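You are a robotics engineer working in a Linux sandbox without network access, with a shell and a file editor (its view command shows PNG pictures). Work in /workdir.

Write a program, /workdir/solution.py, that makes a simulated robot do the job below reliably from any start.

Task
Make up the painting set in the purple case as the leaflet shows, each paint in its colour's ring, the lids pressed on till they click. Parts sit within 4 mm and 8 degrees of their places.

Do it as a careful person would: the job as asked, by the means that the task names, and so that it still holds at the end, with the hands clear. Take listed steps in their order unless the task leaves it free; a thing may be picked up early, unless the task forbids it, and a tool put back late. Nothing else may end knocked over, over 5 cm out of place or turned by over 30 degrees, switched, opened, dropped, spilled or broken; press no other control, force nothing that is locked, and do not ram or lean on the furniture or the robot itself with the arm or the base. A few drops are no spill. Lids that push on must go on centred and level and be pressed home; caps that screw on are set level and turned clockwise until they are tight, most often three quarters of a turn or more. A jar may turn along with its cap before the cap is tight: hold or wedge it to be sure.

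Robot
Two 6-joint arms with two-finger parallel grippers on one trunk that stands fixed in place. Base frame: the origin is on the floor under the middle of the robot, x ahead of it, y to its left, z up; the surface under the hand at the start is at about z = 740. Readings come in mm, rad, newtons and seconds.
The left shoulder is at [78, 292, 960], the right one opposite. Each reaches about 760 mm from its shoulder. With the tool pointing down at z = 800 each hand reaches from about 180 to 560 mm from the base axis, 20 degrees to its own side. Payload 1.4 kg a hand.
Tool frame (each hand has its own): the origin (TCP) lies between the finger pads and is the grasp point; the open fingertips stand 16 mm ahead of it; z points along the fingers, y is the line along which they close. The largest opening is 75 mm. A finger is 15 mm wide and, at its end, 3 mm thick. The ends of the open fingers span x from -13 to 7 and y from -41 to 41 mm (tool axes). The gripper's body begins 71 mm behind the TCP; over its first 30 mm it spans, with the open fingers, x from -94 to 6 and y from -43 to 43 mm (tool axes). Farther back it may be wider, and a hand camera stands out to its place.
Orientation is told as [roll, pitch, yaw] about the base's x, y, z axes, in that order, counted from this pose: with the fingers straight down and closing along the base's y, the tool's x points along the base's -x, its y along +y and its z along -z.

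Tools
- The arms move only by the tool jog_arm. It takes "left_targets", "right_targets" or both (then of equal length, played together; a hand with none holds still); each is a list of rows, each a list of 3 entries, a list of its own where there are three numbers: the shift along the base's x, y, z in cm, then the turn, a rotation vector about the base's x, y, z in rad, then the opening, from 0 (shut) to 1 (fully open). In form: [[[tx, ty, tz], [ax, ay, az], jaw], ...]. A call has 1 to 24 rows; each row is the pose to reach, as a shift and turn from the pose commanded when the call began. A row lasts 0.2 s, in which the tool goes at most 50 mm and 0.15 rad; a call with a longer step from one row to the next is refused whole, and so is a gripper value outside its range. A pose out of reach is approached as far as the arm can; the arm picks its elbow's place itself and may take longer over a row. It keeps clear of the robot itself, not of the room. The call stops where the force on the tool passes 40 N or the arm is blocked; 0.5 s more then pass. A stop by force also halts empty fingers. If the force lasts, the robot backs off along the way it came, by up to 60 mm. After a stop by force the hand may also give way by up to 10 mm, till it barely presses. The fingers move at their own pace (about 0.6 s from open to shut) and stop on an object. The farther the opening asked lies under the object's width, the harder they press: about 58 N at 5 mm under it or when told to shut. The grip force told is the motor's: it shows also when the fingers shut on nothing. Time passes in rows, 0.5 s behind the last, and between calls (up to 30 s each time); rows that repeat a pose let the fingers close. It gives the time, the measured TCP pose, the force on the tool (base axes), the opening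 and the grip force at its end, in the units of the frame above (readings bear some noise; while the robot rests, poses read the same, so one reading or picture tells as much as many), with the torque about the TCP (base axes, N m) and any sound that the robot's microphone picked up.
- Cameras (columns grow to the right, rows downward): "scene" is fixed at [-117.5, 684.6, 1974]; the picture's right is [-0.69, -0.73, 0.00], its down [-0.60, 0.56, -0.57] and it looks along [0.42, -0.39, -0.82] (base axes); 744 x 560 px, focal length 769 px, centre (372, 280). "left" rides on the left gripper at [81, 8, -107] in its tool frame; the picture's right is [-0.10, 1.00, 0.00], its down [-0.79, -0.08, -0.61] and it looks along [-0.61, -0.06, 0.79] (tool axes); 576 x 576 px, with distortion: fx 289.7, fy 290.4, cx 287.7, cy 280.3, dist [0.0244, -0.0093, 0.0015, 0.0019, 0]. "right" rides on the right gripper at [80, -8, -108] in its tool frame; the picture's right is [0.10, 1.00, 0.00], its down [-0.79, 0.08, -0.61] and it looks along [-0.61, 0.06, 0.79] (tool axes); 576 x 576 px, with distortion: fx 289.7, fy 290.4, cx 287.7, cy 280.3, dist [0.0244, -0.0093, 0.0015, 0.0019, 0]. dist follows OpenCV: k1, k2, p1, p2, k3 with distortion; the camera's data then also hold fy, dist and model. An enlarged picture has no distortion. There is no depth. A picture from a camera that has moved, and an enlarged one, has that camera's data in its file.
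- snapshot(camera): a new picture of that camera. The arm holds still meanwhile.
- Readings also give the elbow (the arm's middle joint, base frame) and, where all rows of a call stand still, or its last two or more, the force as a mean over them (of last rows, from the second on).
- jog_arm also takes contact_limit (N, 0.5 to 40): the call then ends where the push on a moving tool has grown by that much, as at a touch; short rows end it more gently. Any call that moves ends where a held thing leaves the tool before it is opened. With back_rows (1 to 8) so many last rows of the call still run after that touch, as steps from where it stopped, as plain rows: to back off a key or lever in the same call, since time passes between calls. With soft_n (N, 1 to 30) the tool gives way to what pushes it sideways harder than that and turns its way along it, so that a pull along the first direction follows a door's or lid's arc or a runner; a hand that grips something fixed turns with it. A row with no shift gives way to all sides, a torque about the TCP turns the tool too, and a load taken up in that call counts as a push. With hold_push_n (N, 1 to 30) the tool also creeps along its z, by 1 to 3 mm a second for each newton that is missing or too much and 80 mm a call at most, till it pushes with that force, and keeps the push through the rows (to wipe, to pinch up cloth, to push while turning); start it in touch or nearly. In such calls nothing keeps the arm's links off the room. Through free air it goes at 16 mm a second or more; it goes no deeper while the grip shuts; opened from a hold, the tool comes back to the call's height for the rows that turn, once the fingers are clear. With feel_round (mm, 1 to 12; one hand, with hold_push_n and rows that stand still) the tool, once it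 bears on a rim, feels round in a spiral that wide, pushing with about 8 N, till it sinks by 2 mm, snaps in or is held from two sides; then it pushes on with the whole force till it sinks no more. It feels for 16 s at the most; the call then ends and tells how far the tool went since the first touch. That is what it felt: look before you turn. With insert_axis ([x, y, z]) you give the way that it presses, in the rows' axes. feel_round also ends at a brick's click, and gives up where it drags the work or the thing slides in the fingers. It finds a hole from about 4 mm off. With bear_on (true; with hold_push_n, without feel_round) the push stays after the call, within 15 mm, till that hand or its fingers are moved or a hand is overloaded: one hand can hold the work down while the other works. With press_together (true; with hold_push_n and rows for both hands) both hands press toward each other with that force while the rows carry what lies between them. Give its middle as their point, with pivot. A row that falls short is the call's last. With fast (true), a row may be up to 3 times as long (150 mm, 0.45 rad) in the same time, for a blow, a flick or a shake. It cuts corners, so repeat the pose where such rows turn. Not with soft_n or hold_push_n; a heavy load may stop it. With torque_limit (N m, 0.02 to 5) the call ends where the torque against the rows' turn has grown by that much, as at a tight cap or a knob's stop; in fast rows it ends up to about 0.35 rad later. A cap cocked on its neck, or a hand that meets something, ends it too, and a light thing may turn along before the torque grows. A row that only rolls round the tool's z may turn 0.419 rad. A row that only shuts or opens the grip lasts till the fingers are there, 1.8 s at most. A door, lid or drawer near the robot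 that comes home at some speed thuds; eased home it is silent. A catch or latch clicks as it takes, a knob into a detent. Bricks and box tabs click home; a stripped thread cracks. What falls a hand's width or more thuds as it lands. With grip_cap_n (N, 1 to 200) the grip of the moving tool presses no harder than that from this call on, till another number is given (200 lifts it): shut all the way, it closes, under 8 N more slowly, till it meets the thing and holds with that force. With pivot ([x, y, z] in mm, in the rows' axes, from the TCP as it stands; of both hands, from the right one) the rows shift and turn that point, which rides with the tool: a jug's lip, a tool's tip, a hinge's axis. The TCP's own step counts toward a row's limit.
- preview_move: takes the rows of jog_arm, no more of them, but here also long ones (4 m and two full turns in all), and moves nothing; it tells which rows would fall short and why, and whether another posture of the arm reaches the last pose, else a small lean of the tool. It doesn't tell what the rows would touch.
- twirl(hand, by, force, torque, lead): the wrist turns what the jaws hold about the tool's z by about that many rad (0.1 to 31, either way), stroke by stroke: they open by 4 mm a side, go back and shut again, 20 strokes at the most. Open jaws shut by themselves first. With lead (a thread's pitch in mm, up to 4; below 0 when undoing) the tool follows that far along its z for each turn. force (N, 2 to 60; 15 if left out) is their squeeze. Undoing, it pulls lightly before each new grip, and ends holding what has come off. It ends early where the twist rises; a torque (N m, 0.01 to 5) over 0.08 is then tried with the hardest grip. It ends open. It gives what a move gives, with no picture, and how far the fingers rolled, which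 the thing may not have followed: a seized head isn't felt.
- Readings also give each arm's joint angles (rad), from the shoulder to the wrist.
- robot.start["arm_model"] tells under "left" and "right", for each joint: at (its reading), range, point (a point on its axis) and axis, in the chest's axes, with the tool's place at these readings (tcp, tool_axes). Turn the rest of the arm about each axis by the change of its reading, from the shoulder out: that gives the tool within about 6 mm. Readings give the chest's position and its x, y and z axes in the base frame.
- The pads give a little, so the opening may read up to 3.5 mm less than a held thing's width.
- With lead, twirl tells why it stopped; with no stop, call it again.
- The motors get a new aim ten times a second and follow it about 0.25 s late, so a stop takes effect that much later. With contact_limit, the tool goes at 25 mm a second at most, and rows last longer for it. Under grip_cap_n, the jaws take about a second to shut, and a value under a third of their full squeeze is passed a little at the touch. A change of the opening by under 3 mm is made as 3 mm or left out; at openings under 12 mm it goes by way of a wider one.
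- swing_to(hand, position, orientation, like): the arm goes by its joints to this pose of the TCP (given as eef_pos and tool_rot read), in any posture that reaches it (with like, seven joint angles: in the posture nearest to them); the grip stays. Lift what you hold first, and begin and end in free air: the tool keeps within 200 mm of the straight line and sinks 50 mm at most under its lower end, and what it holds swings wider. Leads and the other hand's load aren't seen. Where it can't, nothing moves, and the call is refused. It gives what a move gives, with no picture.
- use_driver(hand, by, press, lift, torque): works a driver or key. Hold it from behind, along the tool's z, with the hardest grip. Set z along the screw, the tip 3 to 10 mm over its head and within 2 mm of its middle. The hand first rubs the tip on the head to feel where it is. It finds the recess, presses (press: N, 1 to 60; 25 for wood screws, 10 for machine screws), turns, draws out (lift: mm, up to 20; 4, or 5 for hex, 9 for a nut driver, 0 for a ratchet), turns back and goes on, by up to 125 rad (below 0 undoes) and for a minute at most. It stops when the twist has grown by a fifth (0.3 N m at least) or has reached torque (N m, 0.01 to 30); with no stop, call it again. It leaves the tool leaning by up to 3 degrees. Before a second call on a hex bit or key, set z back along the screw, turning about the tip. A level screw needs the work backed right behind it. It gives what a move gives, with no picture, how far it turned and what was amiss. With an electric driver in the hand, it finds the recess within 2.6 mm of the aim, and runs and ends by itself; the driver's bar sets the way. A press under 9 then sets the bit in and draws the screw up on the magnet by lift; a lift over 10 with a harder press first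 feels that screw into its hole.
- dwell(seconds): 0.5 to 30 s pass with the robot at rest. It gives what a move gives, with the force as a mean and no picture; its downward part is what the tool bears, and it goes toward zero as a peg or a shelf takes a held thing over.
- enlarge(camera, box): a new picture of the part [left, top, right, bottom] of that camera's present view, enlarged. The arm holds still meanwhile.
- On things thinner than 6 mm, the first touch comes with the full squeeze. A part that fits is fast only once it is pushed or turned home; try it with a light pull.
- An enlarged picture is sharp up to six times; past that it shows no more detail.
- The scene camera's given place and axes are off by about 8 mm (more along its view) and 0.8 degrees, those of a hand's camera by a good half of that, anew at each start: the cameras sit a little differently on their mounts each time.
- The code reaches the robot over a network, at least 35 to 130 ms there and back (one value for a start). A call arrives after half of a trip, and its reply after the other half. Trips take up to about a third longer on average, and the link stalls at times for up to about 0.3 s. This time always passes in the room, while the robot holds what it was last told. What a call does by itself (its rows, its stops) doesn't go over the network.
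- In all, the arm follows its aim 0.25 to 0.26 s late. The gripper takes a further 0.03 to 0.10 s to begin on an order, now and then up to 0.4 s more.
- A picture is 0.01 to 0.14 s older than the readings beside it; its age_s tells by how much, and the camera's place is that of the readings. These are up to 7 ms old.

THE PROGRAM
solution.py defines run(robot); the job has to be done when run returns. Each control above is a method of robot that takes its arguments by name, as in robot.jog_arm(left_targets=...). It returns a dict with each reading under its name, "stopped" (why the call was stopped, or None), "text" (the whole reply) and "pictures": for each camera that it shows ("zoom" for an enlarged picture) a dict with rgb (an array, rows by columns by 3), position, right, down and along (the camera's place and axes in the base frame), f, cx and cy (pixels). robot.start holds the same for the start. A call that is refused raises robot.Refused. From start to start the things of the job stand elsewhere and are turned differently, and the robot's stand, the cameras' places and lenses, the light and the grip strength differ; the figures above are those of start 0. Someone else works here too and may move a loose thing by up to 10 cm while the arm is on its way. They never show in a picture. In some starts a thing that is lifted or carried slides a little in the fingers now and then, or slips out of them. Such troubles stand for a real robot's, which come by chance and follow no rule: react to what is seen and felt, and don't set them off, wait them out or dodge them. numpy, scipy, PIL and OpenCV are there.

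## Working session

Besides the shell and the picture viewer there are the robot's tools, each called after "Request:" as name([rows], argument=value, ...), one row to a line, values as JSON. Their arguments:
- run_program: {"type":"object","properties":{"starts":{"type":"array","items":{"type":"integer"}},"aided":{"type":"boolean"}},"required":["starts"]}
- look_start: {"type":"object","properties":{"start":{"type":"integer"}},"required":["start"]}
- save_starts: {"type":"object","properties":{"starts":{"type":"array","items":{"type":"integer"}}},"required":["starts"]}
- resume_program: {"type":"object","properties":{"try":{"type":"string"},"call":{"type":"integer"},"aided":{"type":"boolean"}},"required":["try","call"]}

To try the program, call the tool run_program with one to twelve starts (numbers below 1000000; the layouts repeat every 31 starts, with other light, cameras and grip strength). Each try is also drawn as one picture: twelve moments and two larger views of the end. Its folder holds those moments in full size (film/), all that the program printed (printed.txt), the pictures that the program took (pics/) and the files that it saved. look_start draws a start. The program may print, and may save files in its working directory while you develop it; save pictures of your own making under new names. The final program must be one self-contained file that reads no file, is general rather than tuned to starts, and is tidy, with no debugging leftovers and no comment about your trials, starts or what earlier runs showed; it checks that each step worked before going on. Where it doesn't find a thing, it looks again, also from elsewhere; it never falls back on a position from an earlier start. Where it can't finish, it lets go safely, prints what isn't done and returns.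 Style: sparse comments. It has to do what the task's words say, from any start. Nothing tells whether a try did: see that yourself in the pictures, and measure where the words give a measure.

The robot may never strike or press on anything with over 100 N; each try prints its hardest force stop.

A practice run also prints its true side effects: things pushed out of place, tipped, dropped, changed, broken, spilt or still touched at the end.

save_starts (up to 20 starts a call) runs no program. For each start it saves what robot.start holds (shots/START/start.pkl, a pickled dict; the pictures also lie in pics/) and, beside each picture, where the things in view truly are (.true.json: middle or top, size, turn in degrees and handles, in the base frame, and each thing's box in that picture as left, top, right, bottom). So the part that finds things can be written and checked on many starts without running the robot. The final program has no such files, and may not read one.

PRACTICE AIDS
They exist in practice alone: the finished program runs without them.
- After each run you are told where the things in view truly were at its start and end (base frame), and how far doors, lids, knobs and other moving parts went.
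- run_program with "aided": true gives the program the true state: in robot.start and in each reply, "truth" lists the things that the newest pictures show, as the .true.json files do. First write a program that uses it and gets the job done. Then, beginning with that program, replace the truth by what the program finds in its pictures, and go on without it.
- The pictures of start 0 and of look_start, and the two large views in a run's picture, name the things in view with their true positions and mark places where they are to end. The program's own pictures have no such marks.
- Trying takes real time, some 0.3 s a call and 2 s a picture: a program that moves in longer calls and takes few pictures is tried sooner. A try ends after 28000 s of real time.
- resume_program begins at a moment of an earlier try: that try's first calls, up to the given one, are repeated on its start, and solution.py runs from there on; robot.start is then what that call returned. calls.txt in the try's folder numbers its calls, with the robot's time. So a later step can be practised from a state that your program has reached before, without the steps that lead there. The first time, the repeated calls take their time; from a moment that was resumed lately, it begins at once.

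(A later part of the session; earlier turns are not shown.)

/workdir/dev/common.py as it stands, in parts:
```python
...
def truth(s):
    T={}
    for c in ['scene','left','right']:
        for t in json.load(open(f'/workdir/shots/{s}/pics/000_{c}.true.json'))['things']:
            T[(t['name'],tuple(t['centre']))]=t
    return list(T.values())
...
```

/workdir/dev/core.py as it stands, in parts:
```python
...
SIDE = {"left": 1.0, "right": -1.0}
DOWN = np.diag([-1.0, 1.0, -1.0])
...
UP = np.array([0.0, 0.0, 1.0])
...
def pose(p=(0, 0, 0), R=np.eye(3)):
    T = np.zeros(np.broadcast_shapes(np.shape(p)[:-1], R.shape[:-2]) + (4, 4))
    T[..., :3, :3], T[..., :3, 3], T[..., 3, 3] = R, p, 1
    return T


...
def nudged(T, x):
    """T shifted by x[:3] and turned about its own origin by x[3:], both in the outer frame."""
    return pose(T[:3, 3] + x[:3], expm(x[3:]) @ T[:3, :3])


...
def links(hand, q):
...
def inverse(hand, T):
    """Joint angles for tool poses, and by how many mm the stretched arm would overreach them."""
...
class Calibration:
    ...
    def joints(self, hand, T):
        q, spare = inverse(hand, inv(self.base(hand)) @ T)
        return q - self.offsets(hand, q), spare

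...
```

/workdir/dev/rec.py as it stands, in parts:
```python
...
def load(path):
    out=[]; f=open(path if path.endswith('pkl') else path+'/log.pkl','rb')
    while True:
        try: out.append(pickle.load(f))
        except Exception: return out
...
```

```bash
cd /workdir && cat src/40_arm.py src/50_rig.py src/60_sight.py solution.py dev/rec.py dev/build.py
```

```text
LOW = np.array([-2.58, -1.53, 0.27, -1.53, 0.06, -2.05])
HIGH = np.array([3.0, 2.05, 3.05, 1.53, 3.08, 2.05])
TOOL = np.array([44.0, 0.0, 166.3])
PARKED = np.array([-1.75, -0.5, 2.0, 1.5, np.pi / 2, 0.0])


def root(hand):
    return np.array([60.0, 300.0 * SIDE[hand], 960.0])


def links(hand, q):
    s = SIDE[hand]
    steps = [pose(root(hand), rz(-s * q[..., 0])), pose((20, 0, 0), ry(q[..., 1])), pose((0, 0, 264), ry(q[..., 2])),
             pose((-60, 0, 245), ry(q[..., 3])), pose((0, 0, 74), rx(-s * (q[..., 4] - np.pi / 2))),
             pose(R=rz(-s * q[..., 5])) @ pose(TOOL)]
    for i in range(1, 6):
        steps[i] = steps[i - 1] @ steps[i]
    return steps


def forward(hand, q):
    return links(hand, q)[-1]


def inverse(hand, T):
    """Joint angles for tool poses, and by how many mm the stretched arm would overreach them."""
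    s, R = SIDE[hand], T[..., :3, :3]
    w = T[..., :3, 3] - R @ TOOL - root(hand)
    azimuth = np.arctan2(w[..., 1], w[..., 0])
    M = rz(-azimuth) @ R
    pitch, side = np.arctan2(M[..., 0, 2], M[..., 2, 2]) % (2 * np.pi), -np.arcsin(M[..., 1, 2].clip(-1, 1))
    N = rx(-side) @ ry(-pitch) @ M
    u, v = norm(w[..., :2]) - 20 - 74 * np.sin(pitch), w[..., 2] - 74 * np.cos(pitch)
    upper, fore = 264.0, np.hypot(60, 245)
    bend = np.arccos(((u * u + v * v - upper ** 2 - fore ** 2) / (2 * upper * fore)).clip(-1, 1))
    q2 = np.arctan2(u, v) - np.arctan2(fore * np.sin(bend), upper + fore * np.cos(bend))
    q3 = bend + np.arctan2(60, 245)
    q = vec(-s * azimuth, q2, q3, pitch - q2 - q3, np.pi / 2 - s * side, -s * np.arctan2(N[..., 1, 0], N[..., 0, 0]))
    return q, upper + fore - np.hypot(u, v)


def flex(hand, q):
    """How far the links' weight bends each joint beyond its reading."""
    L = links(hand, q)
    joints = [T[..., :3, 3] for T in L]
    middles = [(A + B) / 2 for A, B in zip(joints[1:4], joints[2:5])]
    middles += [(L[4] @ [0, 0, 20, 1])[..., :3], (L[5] @ [-39, 0, -96, 1])[..., :3]]
    bent = np.zeros(q.shape)
    for j, give in enumerate((0.036, 0.023, 0.64, 1.25), 1):
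        lever = sum(w * (p - joints[j]) for p, w in zip(middles[j - 1:], (11.8, 9.8, 4.4, 3.9, 5.9)[j - 1:]))
        axis = -SIDE[hand] * L[j][..., :3, 0] if j == 4 else L[j][..., :3, 1]
        bent[..., j] = (np.cross(lever, -UP) * axis).sum(-1) / 1000 * give * DEG
    return bent


def attitude(heading, tilt=0.0, lean=0.0):
    """The tool's axes: facing `heading`, the closing line leaning, the fingers tilted forward about it."""
    return rz(heading) @ rx(lean) @ ry(-tilt) @ DOWN


def polar(hand, T):
    """A tool pose as radius, azimuth, height, heading off the azimuth, tilt and lean of the closing line."""
    d, R = T[:3, 3] - root(hand), T[:3, :3] @ DOWN
    azimuth, heading = np.arctan2(d[1], d[0]), np.arctan2(-R[0, 1], R[1, 1])
    return np.array([norm(d[:2]), azimuth, T[2, 3], wrap(heading - azimuth), np.arctan2(R[2, 0], R[2, 2]),
                     np.arcsin(R[2, 1])])


def from_polar(hand, c):
    r, azimuth, z, heading, tilt, lean = np.moveaxis(c, -1, 0)
    p = vec(r * np.cos(azimuth) + root(hand)[0], r * np.sin(azimuth) + root(hand)[1], z)
    return pose(p, attitude(azimuth + heading, tilt, lean))


def sweep(hand, A, B, n):
    """Poses from A to B, straight but for keeping off the arm's base; what is level at both ends stays level."""
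    c = np.linspace(polar(hand, A), polar(hand, B), n)
    d = np.linspace(A[:2, 3], B[:2, 3], n) - root(hand)[:2]
    c[:, 0], c[:, 1] = np.maximum(norm(d), min(c[0, 0], c[-1, 0], 400)), np.arctan2(d[:, 1], d[:, 0])
    return from_polar(hand, c)


class Calibration:
    """A Kalman filter for the arms' true joint zeros, bases and camera mounts, the scene camera and the case."""
    PART = {"left": slice(0, 17), "right": slice(17, 34), "scene": slice(34, 40), "case": slice(40, 43)}

    def __init__(self, mounts):
        self.mounts = mounts
        arm = np.r_[np.array([1.8, 0.6, 0.8, 3, 2.5, 2.5]) * DEG, 24, 22, 3, 0.25 * DEG, 0.35 * DEG,
                    [4.5] * 3, [0.4 * DEG] * 3]
        self.cov = np.diag(np.r_[arm, arm, [12.0] * 3, [1.0 * DEG] * 3, 0, 0, 0] ** 2)
        self.x = np.zeros(43)
        self.x[[1, 18]], self.x[[10, 27]] = 0.65 * DEG, -1.0 * DEG

    def of(self, name, x=None):
        return (self.x if x is None else x)[self.PART[name]]

    def base(self, hand, x=None):
        return nudged(pose(root(hand)), np.r_[self.of(hand, x)[6:11], 0]) @ pose(-root(hand))

    def offsets(self, hand, q, x=None):
        return self.of(hand, x)[:6] + flex(hand, q)

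    def tool(self, hand, q, x=None):
        return self.base(hand, x) @ forward(hand, q + self.offsets(hand, q, x))

    def joints(self, hand, T):
        q, spare = inverse(hand, inv(self.base(hand)) @ T)
        return q - self.offsets(hand, q), spare

    def mount(self, hand, x=None):
        return nudged(self.mounts[hand], self.of(hand, x)[11:])

    def camera(self, view, x=None):
        if view.name == "scene":
            return nudged(view.given, self.of("scene", x))
        read = view.given @ inv(self.mounts[view.name])
        return self.tool(view.name, view.q, x) @ inv(forward(view.name, view.q)) @ read @ self.mount(view.name, x)

    def case(self, x=None):
        return flat(*self.of("case", x))

    def loosen_case(self, mm):
        self.cov[40:, 40:] += np.diag([mm, mm, mm / 120]) ** 2

    def learn(self, name, predict, seen, information, noise):
        """Takes in a seen pose; gives how many spreads it lay off the prediction."""
        cov = np.linalg.inv(information + stiffness(100, 30)) + np.linalg.inv(noise)
        x = self.x
        for _ in range(3):
            T = predict(x)
            J = np.zeros((6, len(x)))
            for i in np.r_[self.PART[name], self.PART["case"]]:
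                J[:, i] = between(T, predict(x + 1e-5 * (np.arange(len(x)) == i))) / 1e-5
            off = between(T, seen) + J @ (x - self.x)
            S = J @ self.cov @ J.T + cov
            surprise = np.sqrt(off @ np.linalg.solve(S, off) / 6)
            gain = self.cov @ J.T @ np.linalg.inv(S + cov * max(surprise ** 2 / 4 - 1, 0))
            x = self.x + gain @ off
        self.x, self.cov = x, self.cov - gain @ J @ self.cov
        self.cov = (self.cov + self.cov.T) / 2
        return surprise


class Rig:
    """Moves the arms and takes pictures in true, calibrated coordinates."""
    LAG = np.array([4.0, 6.0, 3.0, 3.0, 4.0, 3.5]) / 1000

    def __init__(self, robot):
        self.robot, self.state = robot, robot.start
        self.pictures = robot.start["pictures"]
        self.aim = {hand: self.reading(hand) for hand in SIDE}
        self.jaw = {hand: 75.0 for hand in SIDE}
        self.light = {name: View(picture).light for name, picture in self.pictures.items()}
        self.parked = {hand: False for hand in SIDE}
        self.cal = Calibration({hand: inv(self.reading(hand)) @ given_pose(self.pictures[hand]) for hand in SIDE})

    def reading(self, hand):
        R = Rotation.from_euler("xyz", self.state[hand + "_tool_rot"]).as_matrix()
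        return pose(self.state[hand + "_eef_pos"], R @ DOWN)

    def q(self, hand):
        return np.delete(self.state[hand + "_joint angles"], 2)

    def opening(self, hand):
        return self.state[hand + "_opening"]

    def tool(self, hand):
        q = self.q(hand)
        return self.cal.tool(hand, q) @ inv(forward(hand, q)) @ self.reading(hand)

    def command(self, hand, T):
        return forward(hand, self.cal.joints(hand, T)[0].clip(LOW, HIGH))

    def swing(self, hand, q):
        T = forward(hand, q)
        self.state = self.robot.swing_to(hand=hand, position=T[:3, 3].tolist(), like=np.insert(q, 2, 0).tolist(),
                                         orientation=Rotation.from_matrix(T[:3, :3] @ DOWN).as_euler("xyz").tolist())
        self.aim[hand] = T

    def play(self, hand, aims, jaws=None, **options):
        """Sends commanded poses as rows, one each."""
        jaws = np.broadcast_to(self.jaw[hand] if jaws is None else jaws, len(aims)).clip(0, 75)
        for i in range(0, len(aims), 24):
            steps = [between(self.aim[hand], T) for T in aims[i:i + 24]]
            rows = [[(x[:3] / 10).tolist(), x[3:].tolist(), float(jaw / 75)] for x, jaw in zip(steps, jaws[i:])]
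            self.state = self.robot.jog_arm(**{hand + "_targets": rows}, **options)
            self.aim[hand], self.jaw[hand] = aims[i:i + 24][-1], jaws[i:i + 24][-1]
            if self.state["stopped"]:
                self.aim[hand] = self.reading(hand)
                return False
        return True

    def route(self, hand, stations, step=45.0):
        """Commanded poses through true tool poses, spaced to fit rows, with the joints' lag allowed for at the end."""
        stations = [self.tool(hand)] + list(stations)
        aims = []
        for A, B in zip(stations, stations[1:]):
            q = self.cal.joints(hand, sweep(hand, A, B, 41))[0]
            if B is stations[-1]:
                q += np.linspace(0, 1, 41)[:, None] ** 3 * self.LAG * np.tanh((q[-1] - q[0]) / 0.003)
            dense = forward(hand, q.clip(LOW, HIGH))
            moves = np.array([between(S, T) for S, T in zip(dense, dense[1:])])
            cost = np.cumsum(np.maximum(norm(moves[:, :3]) / step, norm(moves[:, 3:]) / (step * 0.003)))
            marks = np.linspace(0, cost[-1], int(cost[-1]) + 2)[1:]
            aims += aims[-1:] + list(dense[1 + np.searchsorted(cost, marks - 1e-9)])
        return self.spaced(hand, aims)

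    def spaced(self, hand, aims):
        out = [self.aim[hand]]
        for T in aims:
            A, x = out[-1], between(out[-1], T)
            n = int(max(norm(x[:3]) / 49.5, norm(x[3:]) / 0.148)) + 1
            out += [nudged(A, x * k / n) for k in range(1, n + 1)]
        return out[1:]

    def move(self, hand, *stations, jaw=None, step=45.0, **options):
        return self.play(hand, self.route(hand, stations, step), jaw, **options)

    def grip(self, hand, jaw, **options):
        return self.play(hand, [self.aim[hand]], jaw, **options)

    def park(self, hand):
        if not self.parked[hand]:
            self.swing(hand, PARKED)
            self.parked[hand] = True

    def ready(self, hand):
        """Brings this arm out over the table and the other one out of its way."""
        self.park("left" if hand == "right" else "right")
        if self.parked[hand]:
            self.swing(hand, inverse(hand, pose((320, 300 * SIDE[hand], 930), attitude(0, 10 * DEG)))[0])
            self.parked[hand] = False

    def look(self, name, box=None, margin=1.5):
        height, width = self.pictures[name]["rgb"].shape[:2]
        reply = self.robot.enlarge(camera=name, box=[float(b) for b in (box or (0, 0, width, height))])
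        view = View(reply["pictures"]["zoom"], name, self.light[name])
        self.light[name] = view.light
        if name != "scene":
            view.q, view.opening = self.q(name), self.opening(name)
            hide_gripper(view, self.cal.mount(name), margin)
        for hand in SIDE:
            if hand != name and (name == "scene" or not self.parked[hand]):
                hide_arm(view, self.cal.camera(view), self.cal.base(hand) @ np.array(links(hand, self.q(hand))))
        return view

    def look_at(self, name, points):
        """An enlarged picture that takes in these points."""
        p = self.pictures[name]
        cam = nudged(given_pose(p), self.cal.of("scene")) if name == "scene" else \
            self.tool(name) @ self.cal.mount(name)
        v = apply(inv(cam), points)
        size = np.array(p["rgb"].shape[1::-1])
        u = (p["f"] * v[:, :2] / np.maximum(v[:, 2:], 1) + [p["cx"], p["cy"]]).clip(0, size)
        half = size / 2 * max((np.ptp(u, axis=0) / size).max(), 1 / 6)
        middle = ((u.max(0) + u.min(0)) / 2).clip(half, size - half)
        return self.look(name, [*(middle - half), *(middle + half)])


class Sight:
    """Keeps the calibration up to date from pictures of the case."""

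    def __init__(self, rig):
        self.rig, self.cal = rig, rig.cal
        self.filled = set()

    def case_corners(self, margin=25):
        return apply(self.cal.case(), [[x * (160 + margin), y * (104 + margin), FOAM] for x in (-1, 1) for y in (-1, 1)])

    def sight_case(self, view, rough=False):
        """The camera's pose in the case's frame, or None."""
        eye = inv(self.cal.case()) @ self.cal.camera(view)
        if rough:
            eye = align_case_roughly(view, eye, stiffness(20, 4))
        eye, information, good, share = align_case(view, eye, stiffness(10, 3), self.filled)
        if good < 60 or share < 0.4:
            return None
        noise = stiffness(0.05, 0.01) if view.name == "scene" else stiffness(0.5, 0.15)
        surprise = self.cal.learn(view.name, lambda x: inv(self.cal.case(x)) @ self.cal.camera(view, x), eye, information, noise)
        print("case", view.name, good, round(share, 2), round(surprise, 1))
        return eye

    def vantage(self, hand, target, distance, heading, tilt):
        """A tool pose from which the target shows clear of the fingers."""
        d, mount = target - root(hand), self.cal.mount(hand)
        R = attitude(np.arctan2(d[1], d[0]) + heading, tilt)
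        return pose(target - R @ apply(mount, distance * unit(np.array([0, -0.42, 1]))), R)

    def within_reach(self, hand, T):
        q, spare = self.cal.joints(hand, T)
        return (spare > 2) & (q > LOW + 0.03).all(-1) & (q < HIGH - 0.03).all(-1)

    def calibrate(self, hand):
        self.rig.ready(hand)
        middle = self.cal.case()[:3, 3]
        for heading, tilt, distance in ((0, 20, 360), (70, 10, 300), (35, 45, 330), (-35, 45, 330), (-70, 10, 300)):
            options = [self.vantage(hand, middle, distance + more, heading * DEG * f, (tilt + lean) * DEG)
                       for f in (1, 0.7, 0.4) for lean in (0, 12, -12, 24) for more in (0, 40)]
            options = [T for T in options if self.within_reach(hand, T) and T[2, 3] > TABLE + 110]
            if options:
                self.rig.move(hand, options[0])
                self.sight_case(self.rig.look(hand), rough=True)
import sys; sys.path.insert(0,'/workdir/dev')
from core import *
from rec import Rec
np.set_printoptions(suppress=True,precision=1,linewidth=190)
def run(robot):
    robot=Rec(robot); rig=Rig(robot); S=Sight(rig); cal=rig.cal
    rig.park('left'); rig.park('right')
    v=rig.look('scene'); T=find_case(v,v.given); cal.x[40:]=T[0,3],T[1,3],yaw_of(T)
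    S.sight_case(rig.look_at('scene',S.case_corners()),True)
    robot.note(tag='scene',x=cal.x)
    P=np.array([[x,y,745] for x in(150,400,650) for y in (-600,-150,300)])
    for p in P: rig.look_at('scene',np.array([p,p+[250,0,0],p+[0,450,0],p+[250,450,0]]))
    for h in SIDE:
        S.calibrate(h); robot.note(tag='cal',h=h,x=cal.x,mount=cal.mount(h))
        rig.move(h,pose((480,330*SIDE[h],880),attitude(0,10*DEG)))
        for w in (75,55,36,18,0):
            rig.grip(h,w); v=rig.look(h); robot.note(tag='finger',h=h,w=rig.opening(h),mount=cal.mount(h))
    h='right'
    for tilt,r,z,zc in ((0,440,790,744),(35,560,790,744),(62,660,810,755),(70,660,830,770)):
        T=from_polar(h,np.array([r,-12*DEG,z,0,tilt*DEG,0])); rig.move(h,raised(T,30),T); 
        print('hover',between(T,rig.tool(h))[:3],rig.state['right_force'])
        for dz in (zc-z,zc-z-5):
            rig.move(h,raised(T,dz),step=8); X=rig.tool(h); print(tilt,'z',X[2,3].round(1),'tilt',polar(h,X)[4]/DEG,'cam',(X@cal.mount(h))[2,3].round(1),between(raised(T,dz),X)[:3],rig.state['right_force'])
        robot.note(tag='touch',T=X); rig.look(h); rig.look_at('scene',apply(X,[[90,90,40],[-90,-90,-160],[110,-90,-160],[-90,90,40]]))
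        rig.move(h,raised(T,30))
    print(rig.state['clock'])
"""Wraps the robot: logs every call and picture for offline study."""
import pickle,time,numpy as np,cv2
class Rec:
    def __init__(s,robot): s.robot=robot; s.start=robot.start; s.Refused=robot.Refused; s.log=[]; s.n=0; s.f=open('log.pkl','wb')
    def note(s,**k): pickle.dump(dict(k,n=s.n),s.f); s.f.flush()
    def __getattr__(s,name):
        def call(**kw):
            t=time.time(); r=getattr(s.robot,name)(**kw); s.n+=1
            out={k:v for k,v in r.items() if k!='pictures'}
            out['pictures']={k:dict(p,rgb=cv2.imencode('.png',p['rgb'])[1]) for k,p in r.get('pictures',{}).items()}
            s.note(call=name,kw=kw,r=out,dt=time.time()-t); return r
        return call
def load(path):
    out=[]; f=open(path if path.endswith('pkl') else path+'/log.pkl','rb')
    while True:
        try: out.append(pickle.load(f))
        except Exception: return out
def pic(l):
    p=l['r']['pictures']['zoom']; return dict(p,rgb=cv2.imdecode(p['rgb'],1))
import glob,sys
def text(upto='99'):
    return ''.join(open(f).read() for f in sorted(glob.glob('/workdir/src/*.py')) if f.split('/')[-1][:2]<=upto)
if __name__=='__main__':
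    open('/workdir/dev/core.py','w').write(text())
```

```bash
cd /workdir && cat src/55_world.py src/57_plan.py dev/q1.py dev/common.py dev/mont.py dev/p1.py
```

```text
class Part:
    def __init__(self, model, T):
        self.model, self.pose = model, T
        self.place = None

    @property
    def xy(self):
        return self.pose[:2, 3]


def level(T):
    return flat(*T[:2, 3], yaw_of(T), T[2, 3])


def rectangle(x0, x1, y0, y1):
    return np.array([[x0, y0, 0], [x1, y0, 0], [x1, y1, 0], [x0, y1, 0]], float)


def disc(radius):
    n = int(radius)
    return (norm(vec(*np.mgrid[-n:n + 1, -n:n + 1])) <= radius).astype(np.uint8)


class World:
    """The table as seen so far: its bare places, the leaflet, the brushes' rest and the parts."""
    LOW, HIGH, CELL = np.array([0.0, -800.0]), np.array([1100.0, 900.0]), 2.0

    def __init__(self, cal):
        self.cal, self.parts, self.rests, self.leaflet = cal, [], [], None
        self.grid = vec(*np.meshgrid(*[np.arange(a, b, self.CELL) for a, b in zip(self.LOW, self.HIGH)]))
        self.seen, self.green, self.pale, self.dark = np.zeros((4,) + self.grid.shape[:2], bool)

    def cell(self, P):
        return (P[..., :2] - self.LOW) / self.CELL

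    def on_case(self, P, margin=0.0):
        case = self.cal.case()
        return (abs((P[..., :2] - case[:2, 3]) @ case[:2, :2]) < [160 + margin, 104 + margin]).all(-1)

    def behind_leaflet(self, P):
        if self.leaflet is None:
            return np.full(P.shape[:-1], -1.0)
        Q = (P[..., :2] - self.leaflet[:2, 3]) @ self.leaflet[:2, :2]
        return np.where(abs(Q[..., 1]) < 225, Q[..., 0], -1.0)

    def chart(self, view, cam):
        logs, shown, P = view.plan_view(cam, TABLE, self.LOW, self.HIGH, self.CELL)
        shown &= norm(P[..., :2] - cam[:2, 3]) < 2.2 * (cam[2, 3] - TABLE)
        light, plain = logs.mean(-1) - view.light, abs(greenness(logs) - 0.02) < 0.065
        self.seen |= shown
        self.green |= shown & table_green(logs)
        self.pale |= shown & plain & (light > -0.7)
        self.dark |= shown & plain & (light < -0.8)

    def find_leaflet(self):
        """Its foot is the long border between the table and paper behind the case."""
        side = (self.pale & ~self.green).astype(np.float32)[::2, ::2] - self.green[::2, ::2]
        P = self.grid[::2, ::2]
        d = P - self.cal.case()[:2, 3]
        allowed = (d[..., 0] > 120) & (d[..., 0] < 420) & (abs(d[..., 1]) < 160)
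        best = 0.45
        for yaw in np.arange(-14, 15, 2) * DEG:
            Q = vec(*np.meshgrid(np.arange(-80, 81, 4), np.arange(-216, 217, 4))) @ rz(yaw)[:2, :2]
            template = (np.sign(Q[..., 0]) * (abs(Q) < [18, 205]).all(-1)).astype(np.float32)
            score = cv2.filter2D(side, -1, template / abs(template).sum()) * allowed
            if score.max() > best:
                best, self.leaflet = score.max(), flat(*P.reshape(-1, 2)[score.argmax()], yaw)

    def heights(self, without=None):
        """How high things stand over the table, cell by cell."""
        H = 3 * cv2.morphologyEx((self.dark & ~self.green).astype(np.float32), cv2.MORPH_OPEN, disc(8))
        H = np.maximum(H, (3.5 * self.behind_leaflet(self.grid)).clip(0, 320).astype(np.float32))

        def draw(T, P, height):
            cv2.fillPoly(H, [np.round(self.cell(apply(T, P)) * 8).astype(np.int32)], float(height), shift=3)

        for T in self.rests:
            draw(T, rectangle(-22, 22, -45, 51), 5)
            draw(T, rectangle(-22, 22, -40, -26), 14)
            draw(T, rectangle(-22, 22, 28, 42), 14)
        case = self.cal.case()
        draw(case, rectangle(-160, 160, -104, 104), RIM)
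        draw(case, rectangle(-153, 153, -97, 97), FOAM)
        for slot in SLOTS:
            draw(case, lifted(CASE.holes[slot], 0), FLOOR)
        for part in sorted(self.parts, key=lambda p: self.pose_of(p)[2, 3] + p.model.height):
            if part is not without:
                T = self.pose_of(part)
                draw(T, lifted(part.model.rim, 0), T[2, 3] - TABLE + part.model.height + 1)
        return H

    def pose_of(self, part):
        return self.cal.case() @ home(part.model, part.place) if part.place else part.pose

    def clearance(self, H, P):
        """The least height of each set of points over the map H."""
        i = self.cell(P).round().astype(int)
        under = H[i[..., 1].clip(0, H.shape[0] - 1), i[..., 0].clip(0, H.shape[1] - 1)]
        return (P[..., 2] - TABLE - under).min(-1)

    def bare_spots(self, H, radius):
        bare = cv2.morphologyEx(self.green.astype(np.uint8), cv2.MORPH_CLOSE, disc(16)) & (H == 0)
        room = cv2.distanceTransform(bare.astype(np.uint8), cv2.DIST_L2, 5)[::5, ::5] * self.CELL
        P = self.grid[::5, ::5]
        room[(P[..., 0] > 660) | (abs(P[..., 1]) > 600)] = 0
        spots = []
        while room.max() > radius:
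            spots.append(P.reshape(-1, 2)[np.minimum(room, radius + 35).argmax()])
            room[norm(P - spots[-1]) < 45] = 0
        return np.reshape(spots, (-1, 2))

    def loose(self, name=None):
        return [p for p in self.parts if not p.place and name in (None, p.model.name)]

    def missing(self, name):
        return COUNTS.get(name, 1) - sum(p.model.name == name for p in self.parts)

    def absorb(self, fit):
        """Takes a sighting as the known part nearest to it, or as a new one."""
        T, name = level(fit.pose), fit.model.name
        here = [p for p in self.loose() if norm(p.xy - T[:2, 3]) < (30 if p.model is fit.model else 20)]
        same = [p for p in here if p.model is fit.model]
        if not same and self.missing(name) <= 0:
            if name in COUNTS or fit.share < 0.7 or not self.loose(name):
                return None
            same = self.loose(name)
        part = same[0] if same else Part(fit.model, T)
        part.pose = T
        self.parts = [p for p in self.parts if p not in here and p is not part] + [part]
        return part


COUNTS = {"lid": len(PAINTS), "brush": len(SLOTS)}
LID_ON = FLOOR + 20.5


def home(model, place):
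    """Where a part ends, in the case's frame."""
    return flat(*{**FIGURES, **PAINTS, **SLOTS}[place], 0, LID_ON if model.name == "lid" else FLOOR)


HEADINGS = np.arange(36) * 10 * DEG
TILTS = np.array([0, 10, 19, 27, 34, 40, 45, 49, 52, 55, 58]) * DEG
PAD = resample(np.array([[5.7, 16.3], [-6.5, 16.3], [-46, -27.5], [5.7, -27.5]]), 0.5)


def pad_span(tilt, height):
    """From the TCP: the pad's lowest level, and how far back and ahead it reaches within `height` above that."""
    Q = np.insert(PAD, 1, 0, axis=1) @ attitude(0, tilt).T
    low = Q[:, 2].min()
    x = Q[Q[:, 2] <= low + height, 0]
    return low, x.min(), x.max()


def pinch(P, N, back, ahead):
    """For pads from x = back to ahead closing along y: the middle, the width and how askew the contacts push."""
    inside = (P[:, 0] > back) & (P[:, 0] < ahead)
    if inside.sum() < 8:
        return 0.0, 0.0, np.pi
    P, N = P[inside], N[inside]
    touch = [s * P[:, 1] > (s * P[:, 1]).max() - 0.35 for s in (1, -1)]
    width, (a, b) = np.ptp(P[:, 1]), [P[t, 0] for t in touch]
    skew = np.arctan2(max(a.min() - b.max(), b.min() - a.max(), 0), width)
    slope = max(np.arcsin(max(N[t, 0].min(), -N[t, 0].max(), 0)) for t in touch)
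    return (P[:, 1].max() + P[:, 1].min()) / 2, width, max(skew, 0.7 * slope)


class Grasps:
    """The ways to hold a part, as arrays; `pose` is the tool in the part's frame.

    Those not marked `firm` hold it high and near its edge, only to bring it within reach."""

    def __init__(self, model):
        rows = list(self.of_brush() if model.name == "brush" else self.of_upright(model))
        self.pose, self.heading, self.tilt, self.width, self.opening, self.cost, self.firm = map(np.array, zip(*rows))
        if model.name == "brush":
            self.twins = pose((0, 0, 5)) @ pose(R=ry(np.arange(-6, 7) * 12 * DEG)) @ pose((0, 0, -5))
        else:
            n = model.symmetry or len(HEADINGS)
            self.twins = flat(0, 0, np.arange(n) * 2 * np.pi / n, 0)

    @staticmethod
    def of_brush():
        for i in (9, 27):
            for j, tilt in enumerate(TILTS[:8]):
                low, back, ahead = pad_span(tilt, 4)
                for lean in np.arange(-3, 4) * 12 * DEG:
                    G = pose((0, 0, 5), rz(HEADINGS[i]) @ rx(lean)) @ pose((-(back + ahead) / 2, 0, -4 - low),
                                                                          attitude(0, tilt))
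                    yield G, i, j, 10.0, 24.0, (lean / 0.5) ** 2, True

    @staticmethod
    def of_upright(model):
        levels = {"lid": (2.8, 5.0)}.get(model.name, (12.0, 21.0) if model.name in PAINTS else (5.5, 9.0))
        rim = resample(model.rim, 0.5)
        shifts = (0, 3, -3, 6, -6) if model.symmetry else (0,)
        for j, tilt in enumerate(TILTS):
            for firm, foot in zip((True, False), levels):
                if not firm and tilt < 44 * DEG:
                    continue
                low, back, ahead = pad_span(tilt, min(model.height - 1.5 - foot, 9))
                _, far_back, far_ahead = pad_span(tilt, model.height + 2 - foot)
                middle, half = (back + ahead) / 2, (ahead - back) / 2
                for i, heading in enumerate(HEADINGS):
                    P, N = rim @ rz(heading)[:2, :2], outward(rim) @ rz(heading)[:2, :2]
                    options = []
                    for shift in shifts if firm else (-5, -9, -13) if model.symmetry else (-3,):
                        pinches = [pinch(P, N, shift + e - half, shift + e + half) for e in (0, -1.5, 1.5)]
                        askew = np.mean([p[2] for p in pinches])
                        options.append(((askew / (13 * DEG)) ** 2 + (shift / 6) ** 2 * firm, shift, *pinches[0][:2]))
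                    for cost, shift, y, width in [min(options)] if firm else options:
                        x = shift - middle
                        swept = P[(P[:, 0] > x + far_back - 3) & (P[:, 0] < x + far_ahead + 3), 1]
                        if cost < 4:
                            yield (pose(R=rz(heading)) @ pose((x, y, foot - low), attitude(0, tilt)), i, j, width,
                                   min(2 * abs(swept - y).max() + 13, 75), cost + 4 * (not firm), firm)


class Move:
    """One pick and place: `grasp` is the tool in the part's frame; `goal` is a pose in the case or on the table."""

    def __init__(self, hand, grasps, i, goal, place, cost):
        self.hand, self.goal, self.place, self.cost = hand, goal, place, cost
        self.grasp, self.width, self.opening = grasps.pose[i], grasps.width[i], grasps.opening[i]


class Planner:
    def __init__(self, world):
        self.world, self.cal = world, world.cal
        self.grasps = {}

    def points(self, hand, T, opening):
        P, side = hand_points(self.cal.mount(hand))
        return apply(T, P) + (np.asarray(opening)[..., None] * side / 2)[..., None] * T[..., None, :3, 1]

    def maps(self, part):
        H = self.world.heights(part)
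        return H, cv2.dilate(H, disc(1.5)), cv2.dilate(H, disc(4))

    def strain(self, hand, T, opening, maps, least=0.7):
        """The cost of standing at tool poses: infinite out of reach or in collision."""
        shape, T = T.shape[:-2], T.reshape(-1, 4, 4)
        opening, cost = np.broadcast_to(opening, shape).ravel(), np.full(len(T), np.inf)
        q, spare = inverse(hand, inv(self.cal.base(hand)) @ T)
        i = np.flatnonzero((spare > 0.5) & (q > LOW - 0.15).all(1) & (q < HIGH + 0.15).all(1))
        both = np.array([self.cal.joints(hand, raised(T[i], dz))[0] for dz in (0, 50)])
        room = np.delete(np.minimum(both - LOW, HIGH - both), 2, axis=2).min((0, 2), initial=9)
        ok = (room > 0.02) & (both[0, :, 2] > LOW[2]) & (both[0, :, 2] < 2.6)
        i, room = i[ok], room[ok]
        for k in range(0, len(i), 2000):
            some = i[k:k + 2000]
            P = self.points(hand, T[some], opening[some])
            tight, wide = [self.world.clearance(H, P) for H in maps[1:]]
            cost[some] = np.where(tight < least, np.inf, 2.0 * (wide < 0) + (2 - tight).clip(0))
        tilt = np.arccos((-T[i, 2, 2]).clip(-1, 1))
        cost[i] += (tilt / 0.75) ** 4 + 4 * (1 - room / 0.25).clip(0) ** 2 + 3 * (1 - spare[i] / 20).clip(0) ** 2
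        return cost.reshape(shape)

    def plan(self, part, places, busy=None, least=0.7):
        """The first move of the cheapest way into one of the places, by way of the table where need be."""
        model, case, maps = part.model, self.cal.case(), self.maps(part)
        if model.name not in self.grasps:
            self.grasps[model.name] = Grasps(model)
        g = self.grasps[model.name]
        goals = np.concatenate([home(model, place) @ g.twins for place in places])
        take, leave, target = {}, {}, {}
        for hand in SIDE:
            take[hand] = self.strain(hand, part.pose @ g.pose, g.opening, maps, least) + g.cost + 1.5 * (hand != busy)
            kinds = np.flatnonzero(g.firm & ((g.heading == 0) | bool(model.symmetry)))
            T = raised(case @ goals, short_of_home(model))[:, None] @ g.pose[kinds]
            cost = 2 * self.strain(hand, T, g.width[kinds] + RELEASE, maps, least)
            leave[hand], target[hand] = np.full(len(g.pose), np.inf), np.zeros((len(g.pose), 2), int)
            if model.symmetry:
                leave[hand][kinds], target[hand][kinds, 0] = cost.min(0), cost.argmin(0)
            else:
                for n, k in enumerate(kinds):
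                    alike = g.firm & (g.tilt == g.tilt[k])
                    leave[hand][alike], target[hand][alike, 0] = cost[:, n].min(), cost[:, n].argmin()
                    target[hand][alike, 1] = g.heading[alike]
        moves = []
        for hand in SIDE:
            i = (take[hand] + leave[hand]).argmin()
            k, back = target[hand][i]
            moves.append(Move(hand, g, i, goals[k] @ flat(0, 0, -HEADINGS[back], 0), places[k // len(g.twins)],
                              take[hand][i] + leave[hand][i]))
        if min(m.cost for m in moves) > STOPOVER:
            moves += self.by_table(model, g, maps, take, leave)
        best = min(moves, key=lambda m: m.cost)
        return best if np.isfinite(best.cost) else None

    def by_table(self, model, g, maps, take, leave):
        spots = self.world.bare_spots(maps[0], model.radius + 12)
        if not len(spots):
            return []
        turned = (np.arange(len(HEADINGS))[:, None] + g.heading) % len(HEADINGS)
        costs = {}
        for hand in SIDE:
            table = np.full((len(spots), len(HEADINGS), len(TILTS), 2), np.inf, np.float32)
            for j, firm in set(zip(g.tilt, g.firm)):
                alike = np.flatnonzero((g.tilt == j) & (g.firm == firm))
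                i = alike[g.cost[alike].argmin()]
                T = flat(spots[:, :1], spots[:, 1:], HEADINGS - HEADINGS[g.heading[i]]) @ g.pose[i]
                table[:, :, j, int(firm)] = self.strain(hand, T, g.opening[alike].max(), maps)
            costs[hand] = table[:, turned, g.tilt, g.firm.astype(int)]
        to_go = dict(leave)
        for _ in range(3):
            onward = np.min([(costs[h] + to_go[h] + g.cost).min(2) for h in SIDE], 0) + STOPOVER
            via = {h: (costs[h] + onward[..., None]).reshape(-1, len(g.pose)) for h in SIDE}
            to_go = {h: np.minimum(leave[h], via[h].min(0)) for h in SIDE}
        moves = []
        for hand in SIDE:
            total = take[hand] + via[hand].min(0)
            i = total.argmin()
            spot, k = divmod(via[hand][:, i].argmin(), len(HEADINGS))
            moves.append(Move(hand, g, i, flat(*spots[spot], HEADINGS[k]), None, total[i]))
        return moves


STOPOVER = 9.0
RELEASE = 7.0


def short_of_home(model):
    """How far above its end a part is let go, so that the fingers stay off the case."""
    return 4.0 if model.name in FIGURES else 3.0 if model.name == "brush" else 0.0
import sys,time; sys.path.insert(0,'dev')
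from p1 import *; from common import *
def mk(s):
    st=start(s); rd=lambda h:pose(st[h+'_eef_pos'],Rotation.from_euler('xyz',st[h+'_tool_rot']).as_matrix()@DOWN)
    cal=Calibration({h:inv(rd(h))@given_pose(st['pictures'][h]) for h in SIDE}); TR=truth(s); t=TR[0]; cal.x[40:]=*t['centre'][:2],t['yaw']*DEG
    W=World(cal); v=View(st['pictures']['scene'],'scene'); case=cal.case()
    eye=align_case_roughly(v,inv(case)@v.given,stiffness(15,1.5)); eye=align_case(v,eye,stiffness(10,1),reaches=(4,3,2))[0]
    W.chart(v,case@eye); W.find_leaflet()
    x0=min(t['centre'][0] for t in TR)-45; W.green[:]=(W.grid[...,0]>x0)&(abs(W.grid[...,1]-60)<640); W.dark[:]=0
    for t in TR[1:]:
        m=MODELS[kind(t['name'])]; yaw=t['yaw']*DEG
        if m.name=='brush': yaw=np.pi+wrap(yaw-np.pi,np.pi)
        p=Part(m,flat(*t['centre'][:2],yaw,t['foot_top_z'][0])); W.parts.append(p)
        if m.name=='brush': W.rests.append(p.pose)
    return W
if __name__=='__main__':
  G={}
  for s in map(int,sys.argv[1:]):
    W=mk(s); P=Planner(W); P.grasps=G; t0=time.time(); out=[]; hand=None
    for name in list(FIGURES)+['brush']+list(PAINTS)+['lid']:
        for p in W.loose(name):
            txt=name[:4]+':'
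            for k in range(4):
                places=[q for q in (SLOTS if name=='brush' else PAINTS if name=='lid' else [name]) if not any(o.place==q and o.model is p.model for o in W.parts)]
                m=P.plan(p,places,hand)
                if m is None: txt+='FAIL'; break
                hand=m.hand; txt+=f"{hand[0]}{polar(hand,m.grasp)[4]/DEG:.0f}"+(f"({m.cost:.0f})" if k==0 else '')
                if m.place: p.place=m.place; break
                p.pose=m.goal
            out.append(txt)
    print(s,'L' if W.leaflet is not None else '-',round(time.time()-t0),' '.join(out),flush=True)
import json,pickle,numpy as np
def truth(s):
    T={}
    for c in ['scene','left','right']:
        for t in json.load(open(f'/workdir/shots/{s}/pics/000_{c}.true.json'))['things']:
            T[(t['name'],tuple(t['centre']))]=t
    return list(T.values())
def start(s): return pickle.load(open(f'/workdir/shots/{s}/start.pkl','rb'))
import sys
from PIL import Image, ImageDraw
def mont(fs,out='/tmp/m.png',cols=3,h=None):
    ims=[Image.open(f).convert('RGB') if isinstance(f,str) else Image.fromarray(f) for f in fs]
    if h: ims=[i.resize((int(i.width*h/i.height),h),Image.LANCZOS) for i in ims]
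    W=max(i.width for i in ims);H=max(i.height for i in ims)
    im=Image.new('RGB',(W*min(cols,len(ims)),H*((len(ims)+cols-1)//cols)))
    for k,i in enumerate(ims):
        if isinstance(fs[k],str): ImageDraw.Draw(i).text((3,3),fs[k].split('/')[-1],fill=(255,255,0))
        im.paste(i,((k%cols)*W,(k//cols)*H))
    im.save(out)
if __name__=='__main__':
    mont(sys.argv[3:],cols=int(sys.argv[1]),h=int(sys.argv[2]) or None)
import sys,pickle,time; sys.path.insert(0,'dev')
from core import *; from mont import mont
np.set_printoptions(suppress=True,precision=2,linewidth=190)
def kind(n): return n.split()[0] if n.endswith('pot') else n.split()[-1]
def overlay(v,cam,f,size=75,px=300):
    c=v.project(cam,f.pose[:3,3]+[0,0,8]); s=v.f/((f.pose[:3,3]-cam[:3,3])@cam[:3,2])*size/px*(2 if f.model.name=='brush' else 1)
    g=np.arange(px)-px/2; im=sample(v.rgb,c+s*vec(*np.meshgrid(g,g)))
    eye=inv(f.pose)@cam
    for P,col in((f.points,(255,0,0)),(v.project(eye,f.model.edges(eye[:3,3])[0]),(0,0,255))):
        for u in P: cv2.circle(im,tuple(((((u-c)/s+px/2)*16).clip(-9999,99999)).round().astype(int)),14,col,-1,cv2.LINE_AA,4)
    cv2.putText(im,f'{f.model.name} {f.share:.2f} {f.shown:.2f}',(3,12),0,.45,(255,255,0)); return im
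if __name__=='__main__':
  ims=[]
  for s in (1,29,11,22):
    L=pickle.load(open(f'runs/007_start{s}/log.pkl','rb')); TR=L[-1]; t=TR[0]; case=flat(*t['centre'][:2],t['yaw']*DEG)
    v=View(L[1]['pic']); eye=align_case_roughly(v,inv(case)@v.given,stiffness(15,1.5)); eye=align_case(v,eye,stiffness(10,1))[0]; x=between(v.given,case@eye)
    for l,t in zip(L[8:-1],TR[1:]):
        v=View(l['pic']); cam=nudged(v.given,x); m=MODELS[kind(t['name'])]
        T=flat(*t['centre'][:2],t['yaw']*DEG,t['foot_top_z'][0])
        top=sample(v.log,v.project(cam,apply(T,lifted(circle(6,8),m.height)))[None]).mean((0,1))
        if m.name=='star': white=top
        v.white=white
        tab=np.median(sample(v.log,v.project(cam,apply(T,lifted(circle(45,30),0)))[None])[0],0)
        t0=time.time(); F=match(v,cam,T[:3,3],[(m,yaw_of(T)+a) for a in ([0,np.pi] if m.name=='brush' else [0])],12)
        f=Fit(v,cam,m,F[0][2],stiffness([5,5,.5],[.5,.5,10]))
        print(s,m.name,round(F[0][0]),between(T,f.pose)[[0,1,2,5]]/[1,1,1,DEG],round(f.share,2),'top',np.array([greenness(top),top[0]-top[2],top.mean()]),'table',np.array([greenness(tab),tab[0]-tab[2],tab.mean()])) if s in(1,11) or 'l' in m.name else 0
        if s in(29,11): ims.append(overlay(v,cam,f))
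  mont(ims[:9]+ims[11:12]+ims[14:24]+ims[26:],cols=6)
```

View /workdir/start0/pics/000_scene.png

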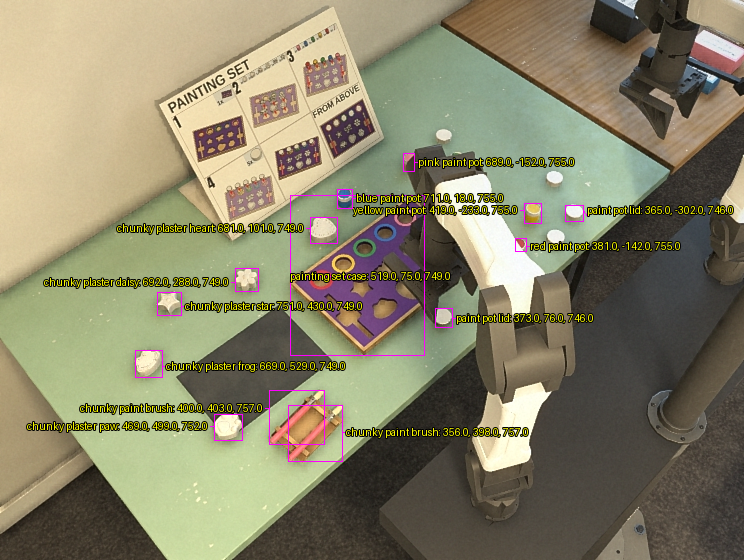

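```bash
cd /workdir && cat > dev/l1.py <<'EOF'
import sys,glob; sys.path.insert(0,'dev')
from core import *; from rec import *; from common import *
np.set_printoptions(suppress=True,precision=2,linewidth=190)
def torques(hand,q):
    L=links(hand,q); joints=[T[:3,3] for T in L]
    mid=[(A+B)/2 for A,B in zip(joints[1:4],joints[2:5])]+[(L[4]@[0,0,20,1])[:3],(L[5]@[-39,0,-96,1])[:3]]
    out=np.zeros(6)
    for j in range(1,6):
        lever=sum(w*(p-joints[j]) for p,w in zip(mid[j-1:],(11.8,9.8,4.4,3.9,5.9)[j-1:]))
        axis=-SIDE[hand]*L[j][:3,0] if j==4 else -SIDE[hand]*L[j][:3,2] if j==5 else L[j][:3,1]
        out[j]=np.cross(lever,-UP)@axis/1000
    return out
def rd(r,h): return pose(r[h+'_eef_pos'],Rotation.from_euler('xyz',r[h+'_tool_rot']).as_matrix()@DOWN)
def moves(d):
    aim={}; last={}
    for l in load(d):
        if 'call' not in l: continue
        r=l['r']; kw=l['kw']
        if l['call']=='swing_to': aim[kw['hand']]=pose(kw['position'],Rotation.from_euler('xyz',kw['orientation']).as_matrix()@DOWN)
        if l['call']=='jog_arm':
            h='left' if 'left_targets' in kw else 'right'; rows=kw[h+'_targets']
            A=[aim[h]]+[nudged(aim[h],np.r_[np.array(x[0])*10,x[1]]) for x in rows]; aim[h]=A[-1]
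            if r['stopped']: aim[h]=rd(r,h)
            else: yield h,inverse(h,np.array(A))[0],last[h],np.delete(r[h+'_joint angles'],2),l
        for h in SIDE:
            if h+'_joint angles' in r: last[h]=np.delete(r[h+'_joint angles'],2)
if __name__=='__main__':
    P=np.array([t['centre']+[t['foot_top_z'][0]] for s in range(31) for t in truth(s)[1:]]); print(P.min(0),P.max(0),np.unique(P[:,3],return_counts=True))
    for d in sorted(glob.glob('runs/011*'))[:2]:
        for h,Q,q0,q1,l in moves(d):
            if abs(Q[-1]-Q[0]).max()>1e-4: print(h[0],'last',(Q[-1]-Q[-2])*1000//1,'held',(Q[-1]-q1)*1000,'tau',torques(h,q1)[1:])
EOF
python3 dev/l1.py
```

```text
[ 190. -550.  746.  739.] [796. 648. 757. 752.] (array([739., 740., 743., 752.]), array([  5, 354,  44,  62]))
l last [ 91.  34. -52.  -5.  -3.   0.] held [ 5.73  2.66 -0.96 -4.73  3.01  4.98] tau [7.04 5.26 0.45 0.01 0.  ]
l last [ -5.  59. -95.  55.  -7.  91.] held [-4.84  4.01  2.28 -1.5  -2.93  0.03] tau [11.01  4.81  0.07 -0.04  0.  ]
l last [  52.  -79.  151. -152.   47.  -63.] held [ 0.73 -7.89  6.75 -4.51  3.41 -2.12] tau [ 5.99  4.85  0.61 -0.23  0.01]
l last [ -72.   69. -105.  167.  -90. -216.] held [ -9.82   9.21  -9.02   7.5   -9.26 -10.  ] tau [6.61 4.78 0.48 0.28 0.01]
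l last [  41.  122. -236.  147.   57.  -62.] held [  2.73   6.88 -14.44   8.82   4.64  -6.23] tau [10.86  4.83  0.04  0.17  0.01]
l last [-33.   4.  -4.   7.  14.  64.] held [-4.71  2.65 -0.47  0.14  2.71  2.39] tau [10.5   5.    0.2   0.01  0.  ]
r last [105.  32. -52.  -9.  -4.  -1.] held [ 0.63  2.28 -7.38  4.65 -3.09 -1.56] tau [6.63 5.26 0.46 0.01 0.  ]
r last [  -5.   72. -106.   66.    7. -127.] held [-4.96  5.51 -8.23  4.64  0.2  -6.83] tau [10.61  4.84  0.04  0.08  0.01]
r last [ -62.  -72.  139. -135.  -59.   51.] held [-7.54 -6.52  8.79 -8.82 -9.19  5.17] tau [6.   4.67 0.47 0.29 0.01]
r last [ 60.  41. -63. 107.  79. 156.] held [ 4.07  5.91 -4.14  6.73  3.26  2.95] tau [ 5.54  4.8   0.62 -0.22  0.01]
r last [ -51.  114. -209.  133.  -71.   34.] held [-4.76  6.58 -7.25  6.41 -8.01  5.2 ] tau [10.62  4.88  0.07 -0.03  0.  ]
r last [ -75.  -10.   27.  -20.  -22. -126.] held [ -0.37   4.78 -12.7    2.23  -8.38  -0.38] tau [10.34  4.98  0.2   0.02  0.01]
r last [  -2.   25.   84. -104.    0.   -1.] held [ -1.52  19.27 -21.57  13.42   1.95   2.99] tau [11.97  4.73 -0.04  0.02  0.01]
r last [ -1.  12.   2. -14.   0.   1.] held [ -3.24  40.91  -0.69 -30.09   4.05   4.52] tau [12.02  4.66 -0.04  0.02  0.01]
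r last [ -2.  16.  -4. -12.   1.   1.] held [ -3.28  37.63  10.89 -43.68   4.12   3.09] tau [12.06  4.66 -0.04  0.02  0.01]
r last [  1. -23. -85. 104.   2.   1.] held [ 0.42 -9.08 -3.94  3.13  4.07  4.24] tau [12.    4.77 -0.05  0.02  0.01]
r last [ -1.  49.  43. -87.  -1.  -1.] held [  2.8    9.    12.15 -11.13   0.75   3.15] tau [12.19  5.35  0.77  0.02  0.01]
r last [  1.  14.   2. -15.   0.   1.] held [  0.07  36.26   4.19 -31.41  -0.14   5.81] tau [12.25  5.19  0.77  0.02  0.01]
r last [ -2.  15.   0. -12.   0.   2.] held [ -3.34  41.8   13.42 -51.25  -1.12   2.94] tau [12.27  5.2   0.77  0.02  0.01]
r last [  0. -49. -39.  81.  -3.   1.] held [-0.46 -8.05 -3.56  7.61 -2.52  2.35] tau [12.12  5.44  0.77  0.02  0.01]
r last [ -1.  63.  13. -72.  -1.  -1.] held [  1.17  11.42 -13.94   3.7   -1.21   2.13] tau [12.94  5.63  1.21  0.01  0.01]
r last [  0.  20. -11. -11.  -2.   0.] held [ -0.43  43.37   0.55 -25.7   -6.16   2.96] tau [13.12  5.55  1.22  0.01  0.01]
r last [-3. 15. -4. -8. -3.  1.] held [  0.19  51.74   3.52 -37.8   -3.32   3.79] tau [13.14  5.56  1.22  0.01  0.01]
r last [  4. -73.   6.  75.   1.   1.] held [  2.34 -14.16  13.6    2.74   1.22   3.98] tau [12.95  5.77  1.21  0.01  0.01]
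r last [ -1.  69.   7. -71.  -1.  -1.] held [ 0.87  8.97  4.36 -5.71 -2.08  3.05] tau [12.62  5.51  1.29  0.01  0.01]
r last [  0.  18.  -9. -11.  -1.   0.] held [ -0.92  52.85   4.26 -26.17  -4.33   4.93] tau [12.82  5.38  1.3   0.01  0.01]
r last [-2. 12. -1. -6. -2.  0.] held [ -1.95  61.72  10.05 -30.42  -4.9    4.75] tau [12.84  5.4   1.31  0.01  0.01]
r last [  3. -82.  16.  82.   0.   3.] held [-0.49 -4.21 10.16  8.94 -1.86  3.71] tau [12.56  5.68  1.3   0.01  0.01]
l last [103.  40. -62.  -2.  -3.  -3.] held [ -1.32  12.46 -18.11   7.14  -1.24  -5.17] tau [7.34 5.27 0.46 0.01 0.  ]
l last [  8.  52. -79.  50.  -5. 138.] held [  5.86  11.95 -20.08  14.5    2.07   6.13] tau [10.56  4.92  0.13 -0.04  0.02]
l last [  64.  -68.  135. -130.   61.  -46.] held [  4.46 -15.67   9.8   -3.07   6.04  -9.33] tau [ 6.22  4.83  0.53 -0.26  0.03]
l last [ -87.   56.  -84.  147. -110. -217.] held [ 0.88  9.49 -8.15  0.25  1.53  1.05] tau [5.5  4.87 0.64 0.26 0.01]
l last [  50.  124. -231.  143.   70.  -36.] held [  0.54  22.21 -30.34  20.84   3.79  -7.51] tau [10.63  4.94  0.16  0.08 -0.01]
l last [-47. -11.  25. -16.  10.  55.] held [-6.78 -1.77  4.29 -3.8   4.41  1.8 ] tau [8.76 4.94 0.28 0.02 0.01]
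r last [ 98.   8. -24. -13.  -4.  -1.] held [  2.36   1.92 -10.53   2.54   0.6   -6.22] tau [5.34 5.24 0.45 0.01 0.  ]
r last [  -2.   35.  -32.   25.    3. -127.] held [-1.75 10.05 -8.57  3.5   2.41 -7.64] tau [ 7.95  4.86  0.1   0.07 -0.  ]
r last [-90. -65. 104. -72. -72.  10.] held [ -2.49  -5.83  15.44 -20.75  -6.43  10.52] tau [ 3.7   4.65  0.37  0.3  -0.  ]
r last [ 71.  77. -78. 126.  61. 196.] held [ 1.88  4.57 -5.48  1.35  0.95  2.61] tau [ 3.49  4.72  0.44 -0.28  0.01]
r last [ -66.   72. -112.   71.  -73.   18.] held [ 0.89  6.91 -8.34  7.08 -0.04  4.28] tau [ 7.93  4.86  0.11 -0.04  0.01]
r last [ -79.   18.  -13.   -6.  -24. -134.] held [  1.8   13.84 -16.53   0.73  -8.2    0.42] tau [ 8.96  4.91  0.25  0.01 -0.  ]
r last [ -2.  48.  49. -92.   0.  -2.] held [ -2.91   0.24  12.88 -10.18   2.97   3.93] tau [10.83  4.52  0.01  0.    0.  ]
r last [  1.  14.   5. -13.   3.   0.] held [  2.11  37.82  16.22 -39.08   8.75   2.37] tau [10.93  4.36  0.02  0.    0.  ]
r last [  3. -50. -46.  93.   5.   4.] held [  0.38  -3.26 -14.27  13.46   4.71   3.31] tau [10.71  4.64  0.01  0.    0.  ]
r last [ -2.  59.  35. -90.  -1.  -1.] held [-2.04  5.72 -5.12  4.06 -6.28 -1.19] tau [10.97  5.02  0.81  0.01 -0.  ]
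r last [ -2.  15.   1. -15.  -3.  -2.] held [ -2.37  37.11  -1.4  -27.02  -8.21  -1.82] tau [11.1   4.81  0.81  0.01 -0.  ]
r last [  1.  15.  -3. -13.  -4.  -1.] held [ -0.83  47.86  -2.49 -43.09  -9.85  -1.45] tau [11.11  4.81  0.81  0.01 -0.  ]
r last [ -2. -59. -37.  89.  -6.  -1.] held [-0.73  0.88 -7.76  0.5  -7.22 -0.88] tau [10.86  5.23  0.81  0.01 -0.  ]
r last [ -2.  71.  11. -77.  -1.  -1.] held [ 2.08 -2.19 -8.   -1.95 -5.44  4.79] tau [11.82  5.16  1.22  0.01 -0.  ]
r last [  0.  22.  -9. -17.  -3.   1.] held [  2.23  41.05   5.28 -42.41  -7.62   3.51] tau [12.06  5.02  1.23  0.01 -0.  ]
r last [ -1.  13.   0. -11.  -3.   0.] held [  1.6   53.69   7.89 -49.49  -5.69   1.57] tau [12.07  5.03  1.24  0.01 -0.  ]
r last [  4. -82.   4.  79.   0.   3.] held [ -0.53   0.29 -11.43  16.98  -6.08   1.66] tau [11.7   5.4   1.24  0.01 -0.  ]
r last [ -2.  76.   6. -79.  -2.  -1.] held [-2.45 14.61 -5.9  -6.5  -5.84  3.33] tau [11.45  5.05  1.31  0.01 -0.  ]
r last [ -2.  19.  -8. -13.  -2.   0.] held [  1.39  53.5    7.74 -27.65  -3.05  -0.7 ] tau [11.77  4.85  1.32  0.01 -0.  ]
r last [ 1. 11.  1. -6. -1. -2.] held [  5.29  65.93   9.23 -36.7    0.38  -3.15] tau [11.77  4.85  1.32  0.01 -0.  ]
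r last [  5. -90.  13.  91.   4.   1.] held [ 2.38 -7.26  3.14  4.63  0.61  0.82] tau [11.38  5.27  1.31  0.01 -0.  ]
```

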